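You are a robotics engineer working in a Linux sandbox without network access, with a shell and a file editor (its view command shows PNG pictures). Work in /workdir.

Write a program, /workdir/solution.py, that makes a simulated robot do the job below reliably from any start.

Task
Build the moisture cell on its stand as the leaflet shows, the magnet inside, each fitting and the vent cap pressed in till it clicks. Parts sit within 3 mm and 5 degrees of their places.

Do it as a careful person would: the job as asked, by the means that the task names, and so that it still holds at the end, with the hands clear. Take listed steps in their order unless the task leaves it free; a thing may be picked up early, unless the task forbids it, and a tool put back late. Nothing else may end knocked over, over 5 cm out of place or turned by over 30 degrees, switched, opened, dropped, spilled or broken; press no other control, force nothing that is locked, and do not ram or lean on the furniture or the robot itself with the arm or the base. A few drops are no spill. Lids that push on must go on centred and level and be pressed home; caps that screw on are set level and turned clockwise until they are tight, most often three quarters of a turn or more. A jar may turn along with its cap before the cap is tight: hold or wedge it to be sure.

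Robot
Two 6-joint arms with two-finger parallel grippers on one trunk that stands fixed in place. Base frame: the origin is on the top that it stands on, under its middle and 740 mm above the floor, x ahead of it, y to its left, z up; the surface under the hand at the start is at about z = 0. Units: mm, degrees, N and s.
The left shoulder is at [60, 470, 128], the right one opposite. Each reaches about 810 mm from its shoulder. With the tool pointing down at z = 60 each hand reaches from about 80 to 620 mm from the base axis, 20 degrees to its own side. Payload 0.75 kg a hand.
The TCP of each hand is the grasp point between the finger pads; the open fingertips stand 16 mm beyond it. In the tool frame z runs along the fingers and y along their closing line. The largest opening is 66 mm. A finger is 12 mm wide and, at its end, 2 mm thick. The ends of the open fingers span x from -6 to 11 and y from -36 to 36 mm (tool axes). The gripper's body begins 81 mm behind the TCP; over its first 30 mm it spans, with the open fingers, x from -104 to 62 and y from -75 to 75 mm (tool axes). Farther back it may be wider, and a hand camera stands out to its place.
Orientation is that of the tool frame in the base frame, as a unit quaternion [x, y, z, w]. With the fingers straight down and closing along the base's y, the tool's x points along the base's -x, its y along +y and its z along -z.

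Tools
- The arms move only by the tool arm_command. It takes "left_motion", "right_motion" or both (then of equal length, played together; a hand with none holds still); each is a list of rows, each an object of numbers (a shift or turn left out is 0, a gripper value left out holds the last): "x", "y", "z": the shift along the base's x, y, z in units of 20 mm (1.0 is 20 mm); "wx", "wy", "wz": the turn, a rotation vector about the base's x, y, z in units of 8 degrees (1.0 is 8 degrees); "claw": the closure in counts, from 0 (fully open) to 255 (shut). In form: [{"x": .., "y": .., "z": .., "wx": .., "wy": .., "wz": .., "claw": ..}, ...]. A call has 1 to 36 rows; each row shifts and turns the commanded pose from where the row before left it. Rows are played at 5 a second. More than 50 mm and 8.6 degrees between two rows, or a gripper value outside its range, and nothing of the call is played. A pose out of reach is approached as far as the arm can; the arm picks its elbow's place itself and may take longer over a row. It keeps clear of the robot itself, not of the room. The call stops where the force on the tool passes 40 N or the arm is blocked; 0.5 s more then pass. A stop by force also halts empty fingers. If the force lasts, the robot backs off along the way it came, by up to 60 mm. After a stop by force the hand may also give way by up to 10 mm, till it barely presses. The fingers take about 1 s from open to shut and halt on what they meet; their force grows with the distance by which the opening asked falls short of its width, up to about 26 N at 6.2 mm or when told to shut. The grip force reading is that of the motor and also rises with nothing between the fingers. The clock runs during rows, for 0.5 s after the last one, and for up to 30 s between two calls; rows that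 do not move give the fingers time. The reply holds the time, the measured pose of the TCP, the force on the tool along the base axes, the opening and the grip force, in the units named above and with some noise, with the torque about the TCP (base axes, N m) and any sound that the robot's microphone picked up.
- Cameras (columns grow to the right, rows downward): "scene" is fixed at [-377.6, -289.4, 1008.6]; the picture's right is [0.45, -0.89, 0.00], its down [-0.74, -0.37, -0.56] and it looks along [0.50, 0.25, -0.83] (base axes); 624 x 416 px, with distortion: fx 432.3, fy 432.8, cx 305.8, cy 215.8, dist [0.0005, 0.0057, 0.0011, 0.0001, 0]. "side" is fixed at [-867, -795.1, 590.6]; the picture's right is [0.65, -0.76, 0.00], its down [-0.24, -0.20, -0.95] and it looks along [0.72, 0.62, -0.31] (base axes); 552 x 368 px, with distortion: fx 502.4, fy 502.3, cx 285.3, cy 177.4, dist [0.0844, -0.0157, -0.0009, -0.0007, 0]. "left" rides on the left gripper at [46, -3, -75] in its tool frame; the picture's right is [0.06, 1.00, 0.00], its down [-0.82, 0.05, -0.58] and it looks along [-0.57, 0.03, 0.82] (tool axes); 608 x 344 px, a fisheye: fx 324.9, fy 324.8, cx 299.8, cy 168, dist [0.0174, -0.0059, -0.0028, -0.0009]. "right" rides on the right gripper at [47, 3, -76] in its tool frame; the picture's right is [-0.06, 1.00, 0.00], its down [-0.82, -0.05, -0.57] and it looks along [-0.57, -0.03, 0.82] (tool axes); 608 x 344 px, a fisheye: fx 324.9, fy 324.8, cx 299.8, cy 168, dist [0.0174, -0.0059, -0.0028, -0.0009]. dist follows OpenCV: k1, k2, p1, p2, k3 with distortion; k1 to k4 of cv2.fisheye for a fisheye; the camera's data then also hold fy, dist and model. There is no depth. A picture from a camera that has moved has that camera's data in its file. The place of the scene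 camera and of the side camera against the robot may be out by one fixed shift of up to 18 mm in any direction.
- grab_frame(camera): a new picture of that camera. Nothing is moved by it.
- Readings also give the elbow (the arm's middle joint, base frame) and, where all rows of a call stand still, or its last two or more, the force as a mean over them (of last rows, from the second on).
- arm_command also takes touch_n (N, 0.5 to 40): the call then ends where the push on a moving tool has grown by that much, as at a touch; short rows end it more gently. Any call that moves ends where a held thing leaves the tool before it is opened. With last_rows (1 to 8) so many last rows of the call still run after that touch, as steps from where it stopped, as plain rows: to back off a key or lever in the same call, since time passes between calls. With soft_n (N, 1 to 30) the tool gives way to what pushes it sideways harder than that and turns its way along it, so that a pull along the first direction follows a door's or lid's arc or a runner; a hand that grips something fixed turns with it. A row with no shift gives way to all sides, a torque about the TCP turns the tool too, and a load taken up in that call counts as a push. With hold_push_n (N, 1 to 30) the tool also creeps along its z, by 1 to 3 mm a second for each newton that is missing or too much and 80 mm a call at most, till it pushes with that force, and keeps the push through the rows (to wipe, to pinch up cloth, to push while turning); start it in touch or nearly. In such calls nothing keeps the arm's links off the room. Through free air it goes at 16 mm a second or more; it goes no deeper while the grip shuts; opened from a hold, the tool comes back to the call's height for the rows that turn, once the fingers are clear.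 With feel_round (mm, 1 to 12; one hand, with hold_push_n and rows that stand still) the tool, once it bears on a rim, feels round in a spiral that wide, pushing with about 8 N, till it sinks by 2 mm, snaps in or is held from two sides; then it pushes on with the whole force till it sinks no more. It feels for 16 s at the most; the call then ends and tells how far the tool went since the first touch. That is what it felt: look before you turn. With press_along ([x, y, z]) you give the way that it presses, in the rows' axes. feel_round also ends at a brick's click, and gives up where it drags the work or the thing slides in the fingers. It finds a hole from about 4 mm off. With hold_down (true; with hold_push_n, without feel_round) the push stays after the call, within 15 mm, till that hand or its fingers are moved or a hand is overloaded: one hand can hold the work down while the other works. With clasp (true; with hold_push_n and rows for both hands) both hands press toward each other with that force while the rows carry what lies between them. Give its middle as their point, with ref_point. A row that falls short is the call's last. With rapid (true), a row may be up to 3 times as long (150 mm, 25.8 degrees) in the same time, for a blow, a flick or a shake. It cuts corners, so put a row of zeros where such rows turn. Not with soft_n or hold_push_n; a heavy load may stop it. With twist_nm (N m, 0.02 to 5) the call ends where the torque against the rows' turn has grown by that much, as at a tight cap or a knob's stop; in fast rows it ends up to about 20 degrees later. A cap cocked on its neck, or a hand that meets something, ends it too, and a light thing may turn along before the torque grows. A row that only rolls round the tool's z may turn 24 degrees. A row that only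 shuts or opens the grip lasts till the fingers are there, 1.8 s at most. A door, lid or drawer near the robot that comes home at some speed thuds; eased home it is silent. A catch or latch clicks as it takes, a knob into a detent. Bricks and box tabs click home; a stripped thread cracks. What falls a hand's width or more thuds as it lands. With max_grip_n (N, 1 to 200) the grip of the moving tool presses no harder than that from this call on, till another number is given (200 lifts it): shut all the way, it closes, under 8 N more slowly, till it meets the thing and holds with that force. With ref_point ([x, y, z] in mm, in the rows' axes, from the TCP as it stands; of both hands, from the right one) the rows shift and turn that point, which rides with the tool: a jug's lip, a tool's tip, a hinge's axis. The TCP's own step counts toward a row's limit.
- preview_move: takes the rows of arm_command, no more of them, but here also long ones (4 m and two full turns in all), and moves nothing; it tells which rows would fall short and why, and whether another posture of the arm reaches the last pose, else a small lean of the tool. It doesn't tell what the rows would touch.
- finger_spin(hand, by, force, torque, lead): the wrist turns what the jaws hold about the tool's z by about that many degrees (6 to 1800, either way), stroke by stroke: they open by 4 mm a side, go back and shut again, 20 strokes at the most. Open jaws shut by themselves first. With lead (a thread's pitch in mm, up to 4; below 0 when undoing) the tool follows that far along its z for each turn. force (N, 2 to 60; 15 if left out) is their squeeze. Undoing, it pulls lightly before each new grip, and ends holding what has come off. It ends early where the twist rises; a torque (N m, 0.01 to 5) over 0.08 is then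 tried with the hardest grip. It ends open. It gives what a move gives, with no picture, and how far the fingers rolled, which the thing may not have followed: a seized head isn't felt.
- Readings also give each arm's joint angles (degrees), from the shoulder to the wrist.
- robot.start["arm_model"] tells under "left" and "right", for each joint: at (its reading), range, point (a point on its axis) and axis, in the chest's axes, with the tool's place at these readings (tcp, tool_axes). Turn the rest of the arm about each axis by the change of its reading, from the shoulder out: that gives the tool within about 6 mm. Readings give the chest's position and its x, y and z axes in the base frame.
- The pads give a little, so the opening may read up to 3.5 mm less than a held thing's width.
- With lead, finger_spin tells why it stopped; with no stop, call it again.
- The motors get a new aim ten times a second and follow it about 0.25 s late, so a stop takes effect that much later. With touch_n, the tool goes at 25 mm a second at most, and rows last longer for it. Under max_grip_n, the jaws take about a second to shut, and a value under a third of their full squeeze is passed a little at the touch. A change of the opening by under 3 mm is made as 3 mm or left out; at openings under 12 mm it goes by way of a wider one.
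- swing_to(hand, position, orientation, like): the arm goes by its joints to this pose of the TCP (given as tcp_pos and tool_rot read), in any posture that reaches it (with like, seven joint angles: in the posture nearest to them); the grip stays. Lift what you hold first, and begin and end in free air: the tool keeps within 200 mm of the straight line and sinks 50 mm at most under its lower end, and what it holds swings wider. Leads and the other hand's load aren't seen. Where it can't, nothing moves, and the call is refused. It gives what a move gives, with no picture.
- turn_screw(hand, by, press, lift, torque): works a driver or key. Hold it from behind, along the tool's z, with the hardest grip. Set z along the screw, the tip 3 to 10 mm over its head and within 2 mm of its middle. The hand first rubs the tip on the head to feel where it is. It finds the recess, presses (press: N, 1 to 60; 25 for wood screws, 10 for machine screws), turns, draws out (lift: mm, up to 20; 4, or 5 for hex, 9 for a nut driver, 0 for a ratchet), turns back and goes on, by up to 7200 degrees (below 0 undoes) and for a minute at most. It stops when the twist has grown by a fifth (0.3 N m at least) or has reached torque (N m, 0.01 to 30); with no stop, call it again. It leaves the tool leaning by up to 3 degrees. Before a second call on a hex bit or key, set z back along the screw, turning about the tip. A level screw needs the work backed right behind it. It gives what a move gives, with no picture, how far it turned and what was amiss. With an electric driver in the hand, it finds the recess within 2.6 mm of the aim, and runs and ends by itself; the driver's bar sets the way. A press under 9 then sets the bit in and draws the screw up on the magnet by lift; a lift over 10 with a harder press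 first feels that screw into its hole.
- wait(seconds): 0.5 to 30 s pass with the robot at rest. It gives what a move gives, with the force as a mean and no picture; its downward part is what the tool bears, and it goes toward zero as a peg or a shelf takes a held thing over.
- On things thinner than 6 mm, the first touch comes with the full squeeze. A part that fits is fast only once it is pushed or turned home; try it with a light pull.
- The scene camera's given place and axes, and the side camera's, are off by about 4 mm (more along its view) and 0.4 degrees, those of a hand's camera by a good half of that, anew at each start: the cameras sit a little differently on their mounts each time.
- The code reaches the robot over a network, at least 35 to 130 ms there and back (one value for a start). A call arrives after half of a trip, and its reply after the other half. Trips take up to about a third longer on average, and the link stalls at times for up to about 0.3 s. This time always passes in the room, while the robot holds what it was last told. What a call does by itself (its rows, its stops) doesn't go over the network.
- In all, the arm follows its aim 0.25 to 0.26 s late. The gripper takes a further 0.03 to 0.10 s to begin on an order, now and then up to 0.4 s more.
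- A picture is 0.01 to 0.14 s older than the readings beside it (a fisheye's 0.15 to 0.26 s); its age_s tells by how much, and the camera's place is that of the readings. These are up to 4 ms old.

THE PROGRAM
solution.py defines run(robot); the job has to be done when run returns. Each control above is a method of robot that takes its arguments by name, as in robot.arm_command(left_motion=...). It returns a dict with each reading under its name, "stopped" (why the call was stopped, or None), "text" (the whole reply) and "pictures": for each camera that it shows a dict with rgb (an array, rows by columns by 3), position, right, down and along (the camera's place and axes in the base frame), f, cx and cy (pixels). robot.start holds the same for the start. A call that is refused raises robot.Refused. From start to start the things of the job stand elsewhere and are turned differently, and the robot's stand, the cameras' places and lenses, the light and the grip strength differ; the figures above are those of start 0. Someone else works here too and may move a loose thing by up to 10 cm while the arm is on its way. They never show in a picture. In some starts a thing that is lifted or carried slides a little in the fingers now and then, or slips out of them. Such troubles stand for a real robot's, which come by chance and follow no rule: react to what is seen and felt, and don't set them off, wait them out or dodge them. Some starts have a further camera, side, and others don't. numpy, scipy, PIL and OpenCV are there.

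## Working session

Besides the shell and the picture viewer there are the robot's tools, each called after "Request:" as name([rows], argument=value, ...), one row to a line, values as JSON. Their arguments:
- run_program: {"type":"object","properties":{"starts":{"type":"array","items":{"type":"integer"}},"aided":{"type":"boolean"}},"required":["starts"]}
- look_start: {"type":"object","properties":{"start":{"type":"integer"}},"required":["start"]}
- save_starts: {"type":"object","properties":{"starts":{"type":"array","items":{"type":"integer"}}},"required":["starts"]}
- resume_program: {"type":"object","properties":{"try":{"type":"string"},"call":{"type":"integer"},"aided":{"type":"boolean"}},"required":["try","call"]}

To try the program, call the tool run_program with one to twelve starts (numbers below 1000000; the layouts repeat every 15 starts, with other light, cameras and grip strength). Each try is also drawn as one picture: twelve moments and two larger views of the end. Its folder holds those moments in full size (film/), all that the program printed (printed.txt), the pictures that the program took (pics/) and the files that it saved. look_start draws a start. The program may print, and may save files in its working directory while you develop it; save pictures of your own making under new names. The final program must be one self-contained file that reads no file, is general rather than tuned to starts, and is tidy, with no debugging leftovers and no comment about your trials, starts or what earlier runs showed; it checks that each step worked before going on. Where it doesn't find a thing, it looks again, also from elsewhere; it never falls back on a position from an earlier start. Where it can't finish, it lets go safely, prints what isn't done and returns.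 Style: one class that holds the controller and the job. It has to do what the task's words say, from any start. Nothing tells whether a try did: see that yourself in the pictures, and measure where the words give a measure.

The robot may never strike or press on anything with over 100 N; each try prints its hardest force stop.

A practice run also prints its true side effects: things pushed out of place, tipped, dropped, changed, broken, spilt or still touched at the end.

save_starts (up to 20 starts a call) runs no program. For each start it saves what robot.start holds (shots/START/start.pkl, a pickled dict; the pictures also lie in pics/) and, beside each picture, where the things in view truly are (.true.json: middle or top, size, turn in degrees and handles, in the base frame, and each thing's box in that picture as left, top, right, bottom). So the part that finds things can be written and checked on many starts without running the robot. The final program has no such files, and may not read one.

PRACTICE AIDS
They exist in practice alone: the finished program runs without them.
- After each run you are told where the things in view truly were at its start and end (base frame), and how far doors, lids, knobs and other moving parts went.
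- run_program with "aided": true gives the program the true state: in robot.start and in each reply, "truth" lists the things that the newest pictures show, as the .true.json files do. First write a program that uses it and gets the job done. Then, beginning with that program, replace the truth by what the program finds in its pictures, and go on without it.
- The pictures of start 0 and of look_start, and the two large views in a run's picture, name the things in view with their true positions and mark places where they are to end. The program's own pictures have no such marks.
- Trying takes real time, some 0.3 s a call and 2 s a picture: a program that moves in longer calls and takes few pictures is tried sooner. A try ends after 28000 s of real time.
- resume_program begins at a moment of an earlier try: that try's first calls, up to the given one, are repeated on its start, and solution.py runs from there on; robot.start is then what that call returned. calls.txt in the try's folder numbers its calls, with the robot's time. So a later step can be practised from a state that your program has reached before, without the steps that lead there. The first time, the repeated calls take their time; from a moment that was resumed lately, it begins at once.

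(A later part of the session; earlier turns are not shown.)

```bash
cd /workdir && cat src/c_things.py src/d_control.py
```

```text
# ---------------------------------------------------------------- the things
# The stand's frame lies on the bench under the middle of its ring, x toward the rod.

DECK = 62.0
STAND_LOW, STAND_HIGH = (-65, -60, 3), (95, 60, DECK)
STAND_MIDDLE = (15, 0, 52, 0, 0, 0)
ROD_X, ROD_TOP = 68.0, 189.0


def point(x, y, z):
    return np.array([x, y, z], float)


def stand_shape(eye):
    return np.vstack([
        box_outline(STAND_LOW, STAND_HIGH, 5, eye, 14),
        rim(UP * 76, 38, eye, 'far', 24, -1), rim(UP * DECK, 38, eye, 'near', 24, -1),
        rim(UP * DECK, 31, eye, 'far', 16, 1, 0.65), rim(UP * 73, 31, eye, 'near', 16, 1, 0.65),
        rim(point(ROD_X, 0, 138.5), 10, eye, 'near', 8, -1, 0.7),
        flanks(point(ROD_X, 0, 64), 5, 23, eye, 6, -1)])


def finger_shape(opening):
    """The edges of both fingers as the hand's camera sees them, in the tool's frame."""
    parts = []
    for s in (-1, 1):
        near, far, back, inner = (point(x, s * (y + opening / 2), z) for x, y, z in (
            (8.4, 0, 15.6), (-1.9, -0.1, 15.3), (14.1, 16, -16.4), (-16.8, 4, -26.4)))
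        parts += [edge(near, back, (-1, -s, -1), 14), edge(near, far, (0, s, -1), 6),
                  edge(far, inner, (1, s, 0), 14)]
    return lambda eye: np.vstack(parts)


def finger_body(opening, side):
    """Points on the edges of one finger, in the tool's frame."""
    levels = np.array([16, 11, 5, -2, -10, -20, -30, -42, -60, -80], float)
    x0, x1, thick = (np.interp(-levels, [-16, 14, 42, 80], v) for v in (
        (-3, -12, -22, -22), (9, 14, 20, 20), (2, 17, 30, 30)))
    return np.vstack([np.c_[x, side * (opening / 2 + y), levels]
                      for x in (x0, (x0 + x1) / 2, x1) for y in (0 * thick, thick)])


def grid_points(xs, ys, zs):
    return np.stack(np.meshgrid(xs, ys, zs), -1).reshape(-1, 3).astype(float)


HAND_BODY = np.vstack([
    grid_points(np.linspace(-40, 62, 7), np.linspace(-75, 75, 10), (-81,)),
    grid_points((-40, 10, 62), np.linspace(-75, 75, 10), (-96, -111)),
    grid_points((-104, -88, -72, -56), (-35, -17, 0, 17, 35), (-81, -115, -150)),
    grid_points((-40, 0, 45), (-45, -15, 15, 45), (-135, -160, -185, -210, -235)),
    grid_points((40, 60), (-12, 12), (-68,))])


# The vessel's and the lid's frames lie under their middles, the lid's x toward its eye.
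# A fitting's and the cap's frames lie at the shoulder between head and plug.

LID_TOP, LID_SEAT = 19.0, 141.0
RACK_TOP, RACK_PITCH = 92.0, 37.7
PLUG = 12.0


def fitting(port, slot, head, below, hue=None, radius=8.0):
    """A fitting: its port in the lid, its slot in the rack, its head's height and its length below that."""
    return SimpleNamespace(
        port=point(*(16.26 * np.array(port)), LID_TOP), slot=point(slot * RACK_PITCH, 0, RACK_TOP),
        head=head, below=below, hue=hue, radius=radius, rest=RACK_TOP,
        shape=tube_shape if hue is None else lambda eye: head_shape(eye, radius - 0.25, head),
        body=[(radius, 0, head), (6, -PLUG, 0), (2, -below, 0)])


def head_shape(eye, radius, height):
    parts = [flanks(UP, radius, height - 3, eye, 8, 1, COLOUR),
             rim(UP * 0, radius, eye, 'near' if eye[2] > 0 else 'far', 10, 1, 0.8, COLOUR),
             rim(UP * height, radius - 0.8, eye, 'far' if eye[2] > height else 'near', 10, 1, 0.7, COLOUR)]
    if unit(eye - UP * height)[2] > 0.3:
        parts.append(rim(UP * height, 4, eye, 'all', 16, -1, layer=COLOUR))
    return np.vstack(parts)


def tube_shape(eye):
    """The drying tube's glass rim."""
    return np.vstack([rim(UP * 84, radius, eye, 'all', 24, layer=EITHER) for radius in (11, 9)])


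def cell_shape(filled):
    """The lid on the vessel: the rings round its empty ports and the tops of the fittings in the others."""
    def shape(eye):
        parts = [rim(UP * LID_TOP, 45, eye, 'far', 16, layer=EITHER)]
        for name in FITTINGS:
            part = PARTS[name]
            layer = GREY if part.hue is None else COLOUR
            if name not in filled:
                parts += [rim(part.port + UP * 0.4, radius, eye, 'all', 16, sign, layer=layer)
                          for radius, sign in ((9.5, 1), (7.6, -1))]
            elif part.hue is not None:
                parts.append(rim(part.port + UP * part.head, 4, eye, 'all', 12, -1, layer=COLOUR))
        return np.vstack(parts)
    return shape


def vessel_shape(eye):
    return np.vstack([rim(UP * 85, 42, eye, 'all', 60), rim(UP * 85, 36.5, eye, 'all', 48, -1)])


def lid_shape(eye):
    boss = point(ROD_X, 0, 0)
    disc = np.vstack([rim(UP * LID_TOP, 45, eye, 'far', 36, 1, 0.95), rim(UP * 7, 45, eye, 'near', 30, 1, 0.9)])
    ear = np.vstack([rim(boss + UP * 27, 12, eye, 'far', 14), rim(boss + UP * 7, 12, eye, 'near', 10)])
    parts = [disc[(disc[:, 0] < 0) | (abs(disc[:, 1]) > 15)], ear[ear[:, 0] > ROD_X - 6],
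             rim(boss + UP * 27, 6, eye, 'near', 6, -1, 0.7)]
    for name in FITTINGS:
        port = PARTS[name].port
        parts.append(rim(port - UP * 0.7, 6.6, eye, 'near', 6, -1, 0.7))
        if name in ('septum stopper', 'dosing tip', 'platinum electrode'):
            parts.append(rim(port, 9.3, eye, 'all', 10, 1, layer=COLOUR))
    return np.vstack(parts)


def cap_shape(eye):
    return np.vstack([rim(UP * 15, 11.3, eye, 'far', 14), rim(UP * 0.5, 11.8, eye, 'near', 12),
                      flanks(UP, 11.9, 13, eye, 3)])


def magnet_shape(eye):
    along = unit(np.array([1, 0, 0]) - unit(eye) * unit(eye)[0])
    across = np.cross(unit(eye), along)
    parts = []
    for s in (-1, 1):
        angles = np.radians(np.linspace(-65, 65, 6))[:, None]
        radial = s * np.cos(angles) * along + np.sin(angles) * across
        parts += [edge(point(-11, 0, 0) + 4 * s * across, point(11, 0, 0) + 4 * s * across, s * across, 9),
                  outline(point(11 * s, 0, 0) + 4 * radial, radial, np.cross(unit(eye), radial))]
    return np.vstack(parts)


def rack_shape(names):
    """The rack with those of the coloured fittings that still stand in it."""
    def shape(eye):
        parts = [box_outline((-105, -35, RACK_TOP - 5), (105, 35, RACK_TOP), 0, eye, 12)]
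        for part in (PARTS[name] for name in names if PARTS[name].hue is not None):
            parts.append(part.shape(eye - part.slot) + np.r_[part.slot, np.zeros(7)])
        return np.vstack(parts)
    return shape


def leaflet_shape(eye):
    """The foot and the sides of the leaflet, which leans back along its x."""
    return np.vstack([edge((0, -210, 2), (0, 210, 2), (-1, 0, -1), 40)]
                     + [edge((0, y, 2), (75, y, 132), (0, y, 0), 12) for y in (-210, 210)])


PARTS = {
    'vessel': SimpleNamespace(shape=vessel_shape, rest=0.0, body=[(31, 0, 55), (41, 55, 86)]),
    'magnet': SimpleNamespace(shape=magnet_shape, rest=4.0, body=[(15, -4, 4)]),
    'lid': SimpleNamespace(shape=lid_shape, rest=0.0, body=[(34, 0, 7), (45, 7, LID_TOP)]),
    'septum stopper': fitting((0, 0), -1, 20, 12, hue=0),
    'dosing tip': fitting((-1, 1), 2, 34, 62, hue=135),
    'drain tip': fitting((-1, -1), 0, 34, 74, hue=48),
    'platinum electrode': fitting((1, 1), -2, 52, 66, hue=220),
    'drying tube': fitting((1, -1), 1, 84, 12, radius=11.0),
    'vent cap': SimpleNamespace(shape=cap_shape, rest=8.0, body=[(12, 0, 15), (9, -8, 0)]),
}
FITTINGS = [name for name, part in PARTS.items() if hasattr(part, 'port')]


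def shape_of(name, racked=FITTINGS):
    return {'rack': rack_shape(racked), 'leaflet': leaflet_shape}.get(name) or PARTS[name].shape


def hull_of(name):
    """Points on a part's surface, in its own frame."""
    if name == 'magnet':
        return grid_points((-14, -7, 0, 7, 14), (-3, 3), (-3, 3))
    rings = [(0, *cylinder) for cylinder in PARTS[name].body] + [(ROD_X, 12, 7, 27)] * (name == 'lid')
    return np.vstack([rim(point(x, 0, z), radius, UP, 'all', 4 + int(radius / 2))[:, :3]
                      for x, radius, bottom, top in rings
                      for z in np.linspace(bottom, top, 2 + int((top - bottom) / 20))])


def colour_spots(view, hue):
    """Pixels at the middles of the larger patches of a colour."""
    hsv = cv2.cvtColor(view.rgb, cv2.COLOR_RGB2HSV)
    mask = (abs(wrapped(hsv[..., 0] - hue)) < 22) & (hsv[..., 1] > 0.4) & (view.layers[COLOUR] > 35)
    _, _, stats, middles = cv2.connectedComponentsWithStats(mask.astype(np.uint8) * view.free)
    return [middles[k] for k in 1 + np.argsort(-stats[1:, cv2.CC_STAT_AREA])[:4]
            if stats[k, cv2.CC_STAT_AREA] > 30]


def bright_spots(view, z, least, most):
    """Poses at height z of bright patches of a given area in mm2, x along their length."""
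    grey, found = view.layers[GREY], []
    for level in (0.5, 0.75):
        dark, bright = np.percentile(grey[view.free > 0], (15, 99.95))
        mask = (grey > dark + level * (bright - dark)).astype(np.uint8) * view.free
        count, labels, stats, middles = cv2.connectedComponentsWithStats(mask)
        for k in range(1, count):
            place = at_height(view, middles[k], z)
            area = stats[k, cv2.CC_STAT_AREA] * (length(place - view.pose[:3, 3]) / view.focal[0]) ** 2
            on_bench = BENCH[0] < place[0] < BENCH[1] and BENCH[2] < place[1] < BENCH[3]
            if least < area < most and on_bench and all(length(place - p[:3, 3]) > 4 for p in found):
                points = at_height(view, np.argwhere(labels == k)[:, ::-1], z)[:, :2]
                found.append(upright(place, bearing(np.linalg.eigh(np.cov(points.T))[1][:, 1])))
    return found


def rack_guesses(view):
    """Poses of the rack that two coloured heads in a view suggest."""
    heads = [(part.slot[0], at_height(view, pixel, RACK_TOP + part.head / 2))
             for part in (PARTS[name] for name in FITTINGS) if part.hue is not None
             for pixel in colour_spots(view, part.hue)]
    return [upright((a - unit((b - a) * [1, 1, 0]) * along_a) * [1, 1, 0], bearing(b - a))
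            for along_a, a in heads for along_b, b in heads
            if along_b > along_a and abs(length((b - a)[:2]) - (along_b - along_a)) < 8]


def on_level(view, pose, z, middle):
    """An upright pose at height z whose given middle lies on the same line of sight."""
    place = at_height(view, project(view, apply(pose, middle)), z + middle[2])
    level = upright(place, bearing(pose[:3, 0]))
    return shifted(level, -level[:3, :3] @ middle)


def guesses_for(view, name):
    """Poses at which a view may show a thing that stands on the bench."""
    if name == 'vessel':
        return [upright(m * [1, 1, 0]) for m in circles(view, 84, (41, -35), 2)]
    if name == 'lid':
        return [on_level(view, align(view, lid_shape, [upright(m * [1, 1, 0], yaw) for yaw in range(0, 360, 8)], 4),
                         0, UP * LID_TOP) for m in circles(view, 14, (45,), 2)]
    if name == 'magnet':
        return [shifted(pose, -unit(pose[:3, 3] - view.pose[:3, 3]) * rise / abs(unit(pose[:3, 3] - view.pose[:3, 3])[2]))
                for pose in bright_spots(view, 4, 90, 420) for rise in (0, 12)]
    if name == 'vent cap':
        return [shifted(pose, UP * -8) for pose in bright_spots(view, 16, 220, 950)]
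    if name == 'rack':
        return rack_guesses(view)
    guesses = [upright((350, 250, 0), yaw) for yaw in range(-30, 31, 3)]
    return [on_level(view, align(view, leaflet_shape, guesses, 160, 5), 0, UP * 2)]


def support(views, shape, pose):
    """How strongly some views show a shape at a pose: matching edge points count for it, missing ones against."""
    total = 0.0
    for view in views:
        seen = trace(view, shape, pose, 2, 14)
        if seen.visible > 0.3 * seen.total:
            total += (len(seen.points) - 0.5 * seen.visible) / seen.total
    return total


# ---------------------------------------------------------------- room
# An obstacle is a function that gives the distances of points from its surface.

def block(pose, low, high):
    middle, half = np.add(low, high) / 2, np.subtract(high, low) / 2
    into = inverse(pose)

    def distance(points):
        out = abs(apply(into, points) - middle) - half
        return np.linalg.norm(np.maximum(out, 0), axis=-1) + np.minimum(out.max(-1), 0)
    return distance


def post(pose, radius, bottom, top):
    into = inverse(pose)

    def distance(points):
        p = apply(into, points)
        side, ends = np.hypot(p[:, 0], p[:, 1]) - radius, np.maximum(bottom - p[:, 2], p[:, 2] - top)
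        return np.hypot(np.maximum(side, 0), np.maximum(ends, 0)) + np.minimum(np.maximum(side, ends), 0)
    return distance


def bar(start, end, radius):
    start, way = np.array(start, float), np.subtract(end, start)

    def distance(points):
        share = np.clip((points - start) @ way / (way @ way), 0, 1)
        return np.linalg.norm(points - start - share[:, None] * way, axis=1) - radius
    return distance


def arm_obstacles(arm):
    elbow, wrist, _ = links(arm, arm.joints + arm.offsets)
    tool = true_pose(arm, arm.joints)
    return [bar(arm.shoulder, elbow, 60), bar(elbow, wrist, 50), bar(wrist, apply(tool, UP * -100), 55),
            block(tool, (-104, -75, -150), (62, 75, -75)), block(tool, (-20, -55, -80), (20, 55, 16))]


def fixed_obstacles(arms):
    """The robot's mast and the feet of its arms."""
    found = [post(frame(), 55, 0, 110), bar((0, 0, 60), (-110, 0, 600), 28),
             block(frame(), (-200, -80, 560), (30, 80, 800))]
    for arm in arms:
        foot = upright(arm.shoulder * [1, 1, 0])
        found += [post(foot, 115, 0, 25), post(foot, 80, 0, 90), post(foot, 65, 0, 200)]
    return found


def stand_obstacles(pose):
    rod = nudged(pose, (ROD_X, 0, 0, 0, 0, 0))
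    return [block(pose, STAND_LOW, STAND_HIGH), post(pose, 38, DECK, 76),
            post(rod, 5, DECK, ROD_TOP), post(rod, 10, 138, 148)]


def thing_obstacles(name, pose):
    if name == 'stand':
        return stand_obstacles(pose)
    if name == 'rack':
        return [block(pose, (-105, -35, 0), (105, 35, RACK_TOP))]
    if name == 'leaflet':
        return [block(nudged(pose, (0, 0, 0, 0, 30, 0)), (-3, -215, 0), (30, 215, 310)),
                block(pose, (140, -215, 0), (200, 215, 265)), block(pose, (0, -215, 0), (200, 215, 8))]
    if name == 'magnet':
        return [bar(apply(pose, (-11, 0, 0)), apply(pose, (11, 0, 0)), 4)]
    found = [post(pose, *cylinder) for cylinder in PARTS[name].body]
    return found + [post(nudged(pose, (ROD_X, 0, 0, 0, 0, 0)), 12, 7, 27)] * (name == 'lid')


# ---------------------------------------------------------------- grips

PAD_X = 3.0


def pinch(place, heading, lean, depth):
    """The tool pose whose pads meet at a place, depth mm beyond the TCP."""
    return nudged(tool_at(place, heading, lean), (-PAD_X, 0, -depth, 0, 0, 0))


def tip_drop(lean, depth):
    """How far the fingers' lowest corner lies under the place where their pads meet."""
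    return 6 * abs(np.sin(np.radians(lean))) + (16 - depth) * np.cos(np.radians(lean))


def grips_of(name):
    """Ways to hold a part: the tool's pose in its frame, the width held, the opening to come with, a cost."""
    def grip(tool, width, opening, cost):
        return SimpleNamespace(tool=tool, width=width, opening=opening, cost=cost)

    if name == 'vessel':
        return [grip(pinch((0, side * 39, 84), 0, lean, 10), 5.7, 30, abs(lean) / 8)
                for lean in (0, 12, 24, 36) for side in (-1, 1)]
    if name == 'lid':
        return [grip(pinch((ROD_X, 0, 20.5 + tip_drop(lean, 13)), heading, lean, 13), 24, 40, abs(lean) / 5)
                for lean in (0, 10, 18, 26, 34, -12, -26) for heading in (-90, 90)]
    if name == 'magnet':
        return [grip(pinch((0, 0, tip_drop(lean, 14) - 3), heading, lean, 14), width, width + 16, cost + abs(lean) / 5)
                for lean in (0, 12, 24, 34, -12) for heading, width, cost in ((0, 8, 0), (90, 30, 12))]
    if name == 'vent cap':
        return [grip(pinch((0, 0, 9), 0, lean, 11), 24, 40, abs(lean - 15) / 8) for lean in (0, 15, 28, 38, 48)]
    part = PARTS[name]
    return [grip(pinch((0, 0, max(part.head - 11, 14)), 0, lean, 9), 2 * part.radius, 2 * part.radius + 13,
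                 abs(lean - 15) / 8) for lean in (0, 15, 28, 38, 48)]


def yaws_of(name):
    """The turns about its upright axis that leave a part as it is."""
    return {'lid': (0,), 'magnet': (0, 180)}.get(name, range(0, 360, 10))


def backed(pose, distance):
    """A tool pose drawn back along the fingers."""
    return nudged(pose, (0, 0, -distance, 0, 0, 0))


def entries_of(name):
    """The narrow places on a part's way down into its seat.

    Each has the point that has to find its way in, and the part's heights over its seat where that starts and ends.
    """
    if name in FITTINGS:
        below = PARTS[name].below
        return [(-UP * below, below, below - 9)] * (below > PLUG) + [(-UP * PLUG, PLUG, 3)]
    return {'vessel': [(UP * 0, 14, 0)], 'magnet': [(UP * 0, 10, 0)], 'vent cap': [(UP * -8, 8, 2.5)],
            'lid': [(point(ROD_X, 0, 7), 41, 30), (UP * 0, 7, 0)]}[name]


class CellBuilder:
    """Controls the two arms and does the job."""

    def __init__(self, robot):
        self.robot = robot
        self.arms = {side: make_arm(side, robot.start) for side in ('left', 'right')}
        self.things = {}
        self.views = []
        self.done = []
        self.in_rack = list(FITTINGS)
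        self.reply = None
        self.clicks = 0
        self.note(robot.start)
        for arm in self.arms.values():
            arm.aim = arm.read.copy()
            reported = make_view(robot.start['pictures'][arm.side]).pose
            arm.eye_shift = reported[:3, 3] - (arm.read @ CAMERA_IN_TOOL[arm.side])[:3, 3]

    # ------------------------------------------------------------ readings

    def note(self, reply):
        """Takes over the readings of a reply."""
        self.reply = reply
        self.clicks += any(word in str(reply.get('heard')) for word in ('snap', 'click'))
        for side, arm in self.arms.items():
            arm.read = frame(reply[side + '_tcp_pos'], Rotation.from_quat(reply[side + '_tool_rot']).as_matrix())
            angles = np.array(reply[side + '_joint angles'], float)[JOINTS] * arm.signs
            exact = backward(arm, arm.read, 1 if angles[4] > 0 else -1)
            arm.joints = exact if exact is not None and abs(exact - angles).max() < 2 else angles
            arm.opening = reply[side + '_opening']

    def where(self, arm):
        """The true pose of an arm's tool."""
        return corrected(arm, arm.joints, arm.read)

    def other(self, arm):
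        return self.arms['left' if arm.side == 'right' else 'right']

    def look(self, arm):
        """A new view from an arm's camera."""
        view = make_view(self.robot.grab_frame(camera=arm.side)['pictures'][arm.side])
        view.arm, view.joints, view.reported = arm, arm.joints, shifted(view.pose, -arm.eye_shift)
        view.pose = nudged(corrected(arm, view.joints, view.reported), arm.mount)
        for side in (-1, 1):
            hide(view, apply(self.where(arm), finger_body(arm.opening, side)), 8)
        return view

    # ------------------------------------------------------------ motion

    def play(self, arm, aims, rest=1, claw=None, **options):
        """Leads the commanded pose through the aims; tells whether all rows were played."""
        rows, last = [], arm.aim
        for aim in aims:
            shift, spin = aim[:3, 3] - last[:3, 3], turn_of(aim[:3, :3] @ last[:3, :3].T)
            count = int(max(length(shift) / 48, length(spin) / 8.4)) + 1
            values = np.r_[shift / 20, spin / 8] / count
            rows += [dict(zip(('x', 'y', 'z', 'wx', 'wy', 'wz'), map(float, values))) for _ in range(count)]
            last = aim
        rows += [{'x': 0.0} for _ in range(rest)]
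        if claw is not None:
            rows[0]['claw'] = claw
        arm.aim = last
        for first in range(0, len(rows), 36):
            self.note(self.robot.arm_command(**{arm.side + '_motion': rows[first:first + 36]}, **options))
            if self.reply['stopped']:
                arm.aim = forward(arm, arm.joints + lead(arm, arm.joints))
                return False
        return True

    def follow(self, arm, path, learn=True, **options):
        """Moves through joint readings, each commanded ahead by the joint's sag and friction."""
        aims, last = [], arm.joints
        for q in path:
            going = abs(q - last) > 0.1
            arm.way, last = np.where(going, np.sign(q - last), arm.way), np.where(going, q, last)
            aims.append(forward(arm, q + lead(arm, q)))
        done = self.play(arm, aims, **options)
        if done and learn:
            arm.lag = arm.lag + 0.7 * np.clip(path[-1] - arm.joints, -2, 2)
        return done

    def line(self, arm, start, end, step):
        """Joint readings along a straight way of the tool; None if it leaves the arm's reach."""
        twist = twist_between(start, end)
        count = int(1.57 * max(length(twist[:3]) / step, length(twist[3:]) / min(step / 3, 7))) + 2
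        path = [joints_for(arm, nudged(start, share * twist), 1.0) for share in eased(count)]
        if any(q is None for q in path) or abs(np.diff(path, axis=0)).max() > 60:
            return None
        return path

    def move(self, arm, pose, step=15, **options):
        """Moves the tool along a straight line, by at most step mm a row."""
        path = self.line(arm, self.where(arm), pose, step)
        return path is not None and self.follow(arm, path, **options)

    def settle(self, arm, pose, within=1.5):
        """Brings the tool to within some millimetres of a pose that it is near to."""
        goal = joints_for(arm, pose, 0.5)
        for _ in range(5):
            miss = twist_between(pose, self.where(arm))
            if goal is None or (length(miss[:3]) < within and length(miss[3:]) < 1.0):
                break
            self.follow(arm, [goal])

    def creep(self, arm, spot, target, drop=0.0):
        """One small step: down by drop, and by the wrist, which sticks least, to bring a spot over a target."""
        slopes = levers(arm, arm.joints, spot)[:2]
        miss = (target - apply(self.where(arm), spot))[:2]
        ease = np.array([0.005, 0, 0, 1, 1, 0])
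        step = ease * (slopes.T @ np.linalg.solve((slopes * ease) @ slopes.T + 0.1 * np.eye(2), miss))
        step = np.clip(0.7 * step, -1.5, 1.5) * (length(miss) > 0.3)
        step[5] = -step[3] * np.cos(np.radians(arm.joints[4]))
        step += backward(arm, shifted(arm.read, -UP * drop)) - arm.joints
        before = lead(arm, arm.joints)
        arm.way = np.where(abs(step) > 0.06, np.sign(step), arm.way)
        return self.play(arm, [forward(arm, backward(arm, arm.aim) + step + lead(arm, arm.joints) - before)])

    def steer(self, arm, spot, target, within=0.5):
        """Brings a spot that rides with the tool over a target."""
        for _ in range(6):
            if length((target - apply(self.where(arm), spot))[:2]) < within:
                break
            self.creep(arm, spot, target)

    def lower(self, arm, spot, goal, step=1.5):
        """Lowers a spot in small steered steps till it is at the goal or rests; gives its height over the goal."""
        heights = [apply(self.where(arm), spot)[2] - goal[2]]
        patience = int(np.ceil(6 / step))
        while heights[-1] > 0.6 and (len(heights) <= patience + 1 or heights[-1 - patience] - heights[-1] > 1.2):
            played = self.creep(arm, spot, goal, min(step, heights[-1] + 1))
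            heights.append(apply(self.where(arm), spot)[2] - goal[2])
            say('       low', 10 * (apply(self.where(arm), spot) - goal), np.array(self.reply[arm.side + '_ft_force']))
            if not played:
                break
        return heights[-1]

    def push(self, arm, spot, forces):
        """Presses straight down at a spot with rising force till something clicks, then eases off."""
        base, clicks, last = backward(arm, arm.aim), self.clicks, 0
        give = -np.degrees(levers(arm, arm.joints, spot)[2]) / 1000 / STIFFNESS
        for force in forces:
            played = self.play(arm, [forward(arm, base + give * f) for f in np.linspace(last, force, 4)[1:]], rest=2)
            say('       push', force, apply(self.where(arm), spot), np.array(self.reply[arm.side + '_ft_force']))
            if not played:
                return
            last = force
            if self.clicks > clicks:
                break
        self.play(arm, [forward(arm, base + give * f) for f in np.linspace(last, 0, 4)[1:]])

    def open_to(self, arm, opening, **options):
        """Sets the fingers' opening; 0 grips with the full force."""
        self.play(arm, [], rest=4, claw=int(round(255 * (1 - min(opening, 66) / 66))), **options)
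```

```bash
cd /workdir && cat src/e_route.py src/f_find.py src/g_handle.py
```

```text
    # ------------------------------------------------------------ keeping clear

    def obstacles(self, arm):
        """What an arm has to keep clear of, by name; what has not been seen yet is allowed for broadly."""
        found = {name: thing_obstacles(name, pose) for name, pose in self.things.items() if name != arm.load}
        found['bench'] = [lambda points: points[:, 2]]
        found['robot'] = fixed_obstacles(self.arms.values())
        found['other arm'] = arm_obstacles(self.other(arm))
        found.setdefault('rack', [block(frame(), (-100, -430, 0), (400, 430, 200))])
        found.setdefault('leaflet', [block(frame(), (350, -100, 0), (700, 650, 270))])
        return found

    def clearance(self, arm, path, opening=None, load=None, ignore=(), under=()):
        """For each set of joint readings, how far the hand and its load stay from all obstacles.

        The fingers may come close to the tops of the things named in under.
        """
        opening = arm.opening if opening is None else opening
        hand = np.vstack([HAND_BODY, finger_body(opening, -1), finger_body(opening, 1)]
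                         + ([] if load is None else [load]))
        points, own = [], []
        for q in path:
            elbow, wrist, tool = links(arm, q + arm.offsets)
            placed = apply(tool, hand)
            points.append(np.vstack([placed, np.linspace(elbow, wrist, 6) - UP * 45]) + arm.shift)
            own.append(bar(arm.shoulder, elbow, 50)(placed).min())
        flat = np.vstack(points)
        nearest = np.min([obstacle(flat + UP * 12 * (name in under))
                          for name, group in self.obstacles(arm).items() if name not in ignore
                          for obstacle in group], 0)
        return np.minimum(nearest.reshape(len(path), -1).min(1), own)

    def swing(self, arm, start, end, step):
        """Joint readings from one posture evenly to another."""
        span = sum(length(a[:3, 3] - b[:3, 3]) for a, b in (
            (forward(arm, start), forward(arm, (start + end) / 2)),
            (forward(arm, (start + end) / 2), forward(arm, end))))
        count = int(1.57 * max(span / step, abs(end - start).max() / 7)) + 2
        return [start + (end - start) * share for share in eased(count)]

    def routes(self, arm, goal, step):
        """Ways to a posture, the low and short ones first."""
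        start, end = self.where(arm), true_pose(arm, goal)
        yield self.swing(arm, arm.joints, goal, step)
        for height in range(100, 420, 30):
            if height > min(start[2, 3], end[2, 3]) + 10:
                tops = [shifted(p, UP * max(height - p[2, 3], 0)) for p in (start, end)]
                rise, fall = self.line(arm, start, tops[0], step), self.line(arm, tops[1], end, step)
                if rise and fall:
                    yield rise + self.swing(arm, rise[-1], fall[0], step) + fall
        dice = np.random.default_rng(0)
        for size in np.linspace(0.2, 1, 120):
            rise = self.line(arm, start, shifted(start, UP * dice.uniform(0, 150)), step) or [arm.joints]
            fall = self.line(arm, shifted(end, UP * dice.uniform(0, 150)), end, step) or [goal]
            via = (rise[-1] + fall[0]) / 2 + size * dice.normal(size=6) * (25, 20, 20, 25, 20, 40)
            via = np.clip(via, np.maximum(arm.low + 5, (-170, -90, 30, -120, 15, -170)), arm.high - 5)
            yield rise + self.swing(arm, rise[-1], via, step) + self.swing(arm, via, fall[0], step) + fall

    def travel(self, arm, pose, margin=15.0):
        """Takes the hand to a pose by a way that keeps clear of everything; tells whether it got there."""
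        goal = joints_for(arm, pose)
        if goal is None:
            return False
        load = None if arm.load is None else apply(arm.grasp, hull_of(arm.load))
        ends = self.clearance(arm, [arm.joints, goal], load=load)
        for path in self.routes(arm, goal, 40 if load is None else 25):
            places = np.array([forward(arm, q)[:3, 3] for q in [arm.joints] + path])
            gone = np.cumsum(np.linalg.norm(np.diff(places, axis=0), axis=1))
            needed = np.minimum(margin, np.minimum(ends[0] + 0.15 * gone, ends[1] + 0.15 * (gone[-1] - gone)))
            if np.all(self.clearance(arm, path, load=load) > needed - 2):
                return self.follow(arm, path, rest=2)
        return False

    def park(self, arm):
        """Takes a hand out of the other's way."""
        pose = tool_at(arm.shoulder + (190, 0, 200), 0, 0)
        return length(self.where(arm)[:3, 3] - pose[:3, 3]) < 20 or self.travel(arm, pose)

    def viewpoint(self, arm, target, distance, heading, lean, off_axis=28.0):
        """The tool pose whose camera sees the target this far away and this far off the fingers' line."""
        pose = tool_at(target, heading, lean)
        in_tool = CAMERA_IN_TOOL[arm.side][:3, 3] + distance * about_y(-off_axis)[:, 2]
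        return shifted(pose, -pose[:3, :3] @ in_tool)

    def go_and_look(self, arm, poses, margin=20.0):
        """Looks from the first of the poses that is free; None if none is."""
        for pose in poses:
            q = joints_for(arm, pose, 6)
            if q is not None and self.clearance(arm, [q])[0] > margin and self.travel(arm, pose):
                return self.look(arm)
        return None

    # ------------------------------------------------------------ calibration

    def sight_stand(self, view, guess, reach):
        """The stand's pose as this view shows it, or None."""
        eye = view.pose[:3, 3]
        guesses = [frame(eye + (guess[:3, 3] - eye) * scale, turn(unit(guess[:3, 3] - eye) * roll) @ guess[:3, :3])
                   for scale in (0.96, 1, 1.04) for roll in (-4, -2, 0, 2, 4)]
        found = fit([view], stand_shape, align(view, stand_shape, guesses, reach),
                    (40, 40, 40, 12, 12, 12), (8, 5, 3, 2, 2))
        return found.pose if found.match > 0.55 and found.sight > 0.6 else None

    def find_stand(self, arm):
        """Looks over the bench till it sees the stand; gives its rough pose."""
        for y in (0, 120, -120, 240, -240):
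            target = point(150, y, 60)
            heading = bearing(target - arm.shoulder)
            view = self.go_and_look(arm, (self.viewpoint(arm, target, d, heading, 10) for d in (380, 430)))
            for middle in circles(view, 74, (-38, 31), 4) if view else ():
                guess = align(view, stand_shape, [upright(middle * [1, 1, 0], yaw) for yaw in range(0, 360, 6)], 12)
                pose = self.sight_stand(view, guess, 8)
                if pose is not None:
                    ring = at_height(view, project(view, apply(pose, UP * DECK)), DECK)
                    return upright(ring * [1, 1, 0], bearing(pose[:3, 0]))
        return None

    def calibrate(self, arm):
        """Looks at the stand from several postures, to learn the errors of the arm and of its camera."""
        target = apply(self.things['stand'], (15, 0, 60))
        views = []
        for swing, lean, off_axis in ((0, 0, 32), (-35, -12, 36), (-65, 5, 28), (-35, 25, 20), (0, 35, 18),
                                      (35, 25, 20), (65, 5, 28), (35, -12, 36), (0, 15, 20)):
            heading = bearing(target - arm.shoulder)
            view = self.go_and_look(arm, (
                self.viewpoint(arm, target, d, heading + share * swing, lean + more, off_axis)
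                for share in (1, 0.7, 0.4) for more in (0, 10, 20) for d in range(240, 440, 20)))
            if view is not None:
                views.append(view)
                self.learn_from(arm, view, 50 if len(arm.sightings) < 3 else 16)
        if len(arm.sightings) < 4:
            return False
        self.learn_fingers(arm, views)
        self.views += views
        self.dev_cal(arm, views)
        return True

    def learn_from(self, arm, view, reach):
        """Adds a view of the stand to an arm's sightings."""
        seen = self.sight_stand(view, self.things['stand'], reach)
        if seen is not None:
            arm.sightings.append((view.joints, view.reported, inverse(view.pose) @ nudged(seen, STAND_MIDDLE)))
            self.fit_errors()

    def learn_fingers(self, arm, views):
        """Finds the fingertips in the mean of an arm's pictures, in which all else is blurred."""
        mean = SimpleNamespace(**vars(views[0]))
        mean.layers, mean.free = np.mean([v.layers for v in views], 0), np.ones_like(mean.free)
        mean.pose = nudged(CAMERA_IN_TOOL[arm.side], arm.mount)
        shape = finger_shape(arm.opening)
        guess = align(mean, shape, [frame(mean.pose[:3, 2] * d) for d in (-4, -2, 0, 2, 4)], 14, 1)
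        found = fit([mean], shape, frame(guess[:3, 3]), (5, 5, 5, 0, 0, 0), (4, 3, 2, 2), 1.5, frame())
        self.dev_fing = (found.pose[:3, 3], found.match)
        if found.match > 0.55 and length(found.pose[:3, 3]) < 6:
            arm.fingertips = apply(inverse(mean.pose) @ found.pose, UP * 16)
            self.fit_errors()

    def fit_errors(self):
        """Fits the stand's place and both arms' joint offsets, base shifts and camera mounts to all sightings."""
        arms = list(self.arms.values())
        spread = np.tile(np.r_[1.5, 1, 1, 3, 3, 3, 3, 3, 3, 2.5, 2.5, 4.5, 0.3, 0.3, 0.3], 2)

        def misses(x):
            self.things['stand'] = upright((x[0], x[1], 0), x[2])
            middle = nudged(self.things['stand'], STAND_MIDDLE)
            found = [x[3:] / spread]
            for arm, errors in zip(arms, x[3:].reshape(2, 15)):
                arm.offsets, arm.shift, arm.mount = errors[:6], errors[6:9], errors[9:]
                found += [twist_between(middle, nudged(corrected(arm, q, reported), arm.mount) @ relative)
                          / np.repeat((0.4, 0.2), 3) for q, reported, relative in arm.sightings]
            for arm in arms:
                if arm.fingertips is not None:
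                    camera = nudged(CAMERA_IN_TOOL[arm.side], arm.mount)
                    found.append((apply(camera, arm.fingertips) - UP * 16) / (0.3, 0.2, 0.5))
            return np.concatenate(found)

        stand = self.things['stand']
        start = np.r_[stand[:2, 3], bearing(stand[:3, 0]),
                      np.ravel([np.r_[arm.offsets, arm.shift, arm.mount] for arm in arms])]
        self.dev_res = misses(least_squares(misses, start, loss='soft_l1', f_scale=2, max_nfev=6, x_scale='jac').x)

    # ------------------------------------------------------------ finding things

    def racked(self):
        return [name for name in FITTINGS if name in self.in_rack]

    def put(self, name, pose):
        """Notes where a thing is; the fittings in the rack go with the rack."""
        self.things[name] = pose
        if name == 'rack':
            for fitting_name in self.in_rack:
                self.things[fitting_name] = pose @ frame(PARTS[fitting_name].slot)

    def look_down(self, arm, target, distances=(360, 400, 440)):
        """A view of a place from above."""
        heading = bearing(target - arm.shoulder)
        return self.go_and_look(arm, (self.viewpoint(arm, target, d, heading + swing, lean, 22)
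                                      for lean in (-8, 8, 22) for swing in (0, 30, -30, 60, -60) for d in distances))

    def candidates(self, views, name):
        """The poses at which some views show a thing, the best supported first."""
        shape, found = shape_of(name, self.in_rack), []
        for view in views:
            for guess in guesses_for(view, name):
                if all(length(guess[:3, 3] - pose[:3, 3]) > 5
                       or (name == 'lid' and guess[:3, 0] @ pose[:3, 0] < 0.98) for _, pose in found):
                    seen = fit([view], shape, guess, (8, 8, 0.5, 0, 0, 10), (6, 3, 2))
                    if seen.match > 0.5 and seen.sight > 0.3:
                        found.append((support(views, shape, seen.pose), seen.pose))
        return sorted(found, key=lambda candidate: -candidate[0])

    def survey(self):
        """Calibrates both arms and finds the things on the bench."""
        left, right = self.arms['left'], self.arms['right']
        self.things['stand'] = self.find_stand(left)
        for arm, places in ((left, ((100, 150), (260, 200), (230, 400), (40, 300))),
                            (right, ((60, -130), (280, -80), (280, -300), (60, -290)))):
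            self.calibrate(arm)
            self.views += filter(None, [self.look_down(arm, point(x, y, 0)) for x, y in places])
            self.park(arm)
        for view in self.views:
            view.pose = nudged(corrected(view.arm, view.joints, view.reported), view.arm.mount)
        for name in ('rack', 'leaflet', 'vessel', 'lid', 'magnet', 'vent cap'):
            views = [v for v in self.views if name != 'leaflet' or v.arm is left]
            found = self.candidates(views, name)
            say(name, [(round(s, 1), p[:3, 3].round().tolist()) for s, p in found[:3]])
            self.put(name, found[0][1])

    # ------------------------------------------------------------ planning a move of a part

    def seat_of(self, name):
        """The pose at which a part belongs."""
        stand = self.things['stand']
        if name == 'vessel':
            return shifted(stand, UP * DECK)
        if name == 'magnet':
            return shifted(stand, UP * 113)
        if name == 'lid':
            return shifted(stand, UP * LID_SEAT)
        if name == 'vent cap':
            return self.things['drying tube'] @ frame(UP * PARTS['drying tube'].head)
        return self.things['lid'] @ frame(PARTS[name].port)

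    def rise_of(self, name):
        """How far a part has to be raised from its seat to be free of it."""
        return {'vessel': 24, 'magnet': 50, 'lid': 50, 'vent cap': 20}.get(name) or PARTS[name].below + 12

    def rating(self, arm, poses, opening, ignore, under):
        """How well an arm can take some tool poses in a row; None if it cannot."""
        path = [joints_for(arm, pose, 6) for pose in poses]
        if any(q is None for q in path) or np.ptp(path, axis=0).max() > 90:
            return None
        room = self.clearance(arm, path, opening, ignore=ignore + ['other arm'], under=under).min()
        strain = np.max([abs(q[3]) / 40 + abs(q[5]) / 90 + max(45 - q[2], 0) / 5 + max(30 - q[4], 0) / 5 for q in path])
        return min(room, 6) * 3 + min(room, 25) * 0.5 - strain if room > 1 else None

    def best_tool(self, arm, name, pose, grip, yaws, placing):
        """The best tool pose for a grip of a part at a pose, with its rating."""
        best = (-np.inf, None)
        for yaw in yaws:
            tool = pose @ upright((0, 0, 0), yaw) @ grip.tool
            poses = [backed(tool, 55), backed(tool, 25), tool,
                     shifted(tool, UP * self.rise_of(name) / 2), shifted(tool, UP * self.rise_of(name))]
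            opening = grip.width + 8 if placing else grip.opening
            ignore = [name] + ['vessel'] * (placing and name in ('magnet', 'lid'))
            under = ['bench', 'rack', 'lid', 'drying tube'][:4 if name == 'vent cap' else 3]
            if placing and name == 'lid':
                ignore.append('stand')
            rating = self.rating(arm, poses, opening, ignore, under)
            if rating is not None and rating > best[0]:
                best = (rating, tool)
        return best

    def plan(self, name):
        """Chooses the arm and the grip with which a part can be both taken and put in its seat."""
        best = None
        for arm in self.arms.values():
            for grip in grips_of(name):
                take, tool = self.best_tool(arm, name, self.things[name], grip, yaws_of(name), False)
                if tool is not None:
                    yaws = (0,) if name == 'lid' else range(0, 360, 10)
                    rating = take + self.best_tool(arm, name, self.seat_of(name), grip, yaws, True)[0] - grip.cost
                    if rating > (-np.inf if best is None else best.rating):
                        best = SimpleNamespace(rating=rating, arm=arm, grip=grip, tool=tool)
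        return best

    # ------------------------------------------------------------ taking a part

    def look_again(self, view, name):
        """Where a close view shows a part that should stand at its known place; None if it is not there."""
        thing = 'rack' if name == 'drying tube' else name
        shape, pose = shape_of(thing, self.in_rack), self.things[thing]
        guess = on_level(view, align(view, shape, [pose], 14), pose[2, 3], shape(apply(inverse(pose), view.pose[:3, 3]))[:, :3].mean(0))
        seen = fit([view], shape, guess, (6, 6, 0.3, 0.1, 0.1, 5))
        say('  again', name, seen.pose[:3, 3] - pose[:3, 3], 'match', seen.match, 'sight', seen.sight, 'view', view.n)
        if seen.match < 0.25 or seen.sight < 0.15:
            return None
        self.put(thing, seen.pose)
        return self.things[name]

    def search(self, name):
        """Looks for a thing round its last known place, then all over the bench."""
        thing = 'rack' if name in self.in_rack else name
        last = self.things[thing][:3, 3] * [1, 1, 0]
        places = [last + point(x, y, 0) for x, y in ((0, 0), (60, 0), (-60, 0), (0, 70), (0, -70))]
        views = []
        for count, place in enumerate(places):
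            arm = self.arms['left' if place[1] > 0 else 'right']
            self.park(self.other(arm))
            views += filter(None, [self.look_down(arm, place)])
            found = self.candidates(views, thing)
            say('  search', thing, [(round(s, 1), p[:3, 3].round().tolist()) for s, p in found[:3]])
            if count > 0 and found and found[0][0] > 0.3:
                self.put(thing, found[0][1])
                return True
        return False

    def holds(self, arm):
        return arm.load is not None and abs(arm.opening + 1.3 - arm.grip.width) < 2.5

    def take(self, name):
        """Picks a part up; gives the arm that holds it, or None."""
        plan = self.plan(name)
        if plan is None:
            return None
        arm, grip = plan.arm, plan.grip
        say('plan', name, arm.side, plan.rating, joints_for(arm, plan.tool), 'lean', 180 - tilt_of(plan.tool), grip.width)
        in_part = inverse(self.things[name]) @ plan.tool
        self.park(self.other(arm))
        self.open_to(arm, grip.opening)
        if not self.travel(arm, backed(plan.tool, 55)):
            return None
        pose = self.look_again(self.look(arm), name)
        if pose is None:
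            self.search(name)
            return None
        tool = pose @ in_part
        self.move(arm, backed(tool, 14), 10)
        self.settle(arm, backed(tool, 14), 1.2)
        self.move(arm, tool, 5)
        self.settle(arm, tool, 1.0)
        before = self.where(arm)
        self.open_to(arm, 0)
        say('  grip miss', twist_between(tool, before), 'moved', twist_between(before, self.where(arm)), 'op', arm.opening)
        arm.load, arm.grasp, arm.grip = name, inverse(before) @ pose, grip
        arm.grasp[1, 3] = inverse(grip.tool)[1, 3]
        if self.holds(arm):
            self.move(arm, shifted(before, UP * self.rise_of(name)), 6)
        if not self.holds(arm):
            self.let_go(arm, pose)
            return None
        if name in self.in_rack:
            self.in_rack.remove(name)
        return arm
```

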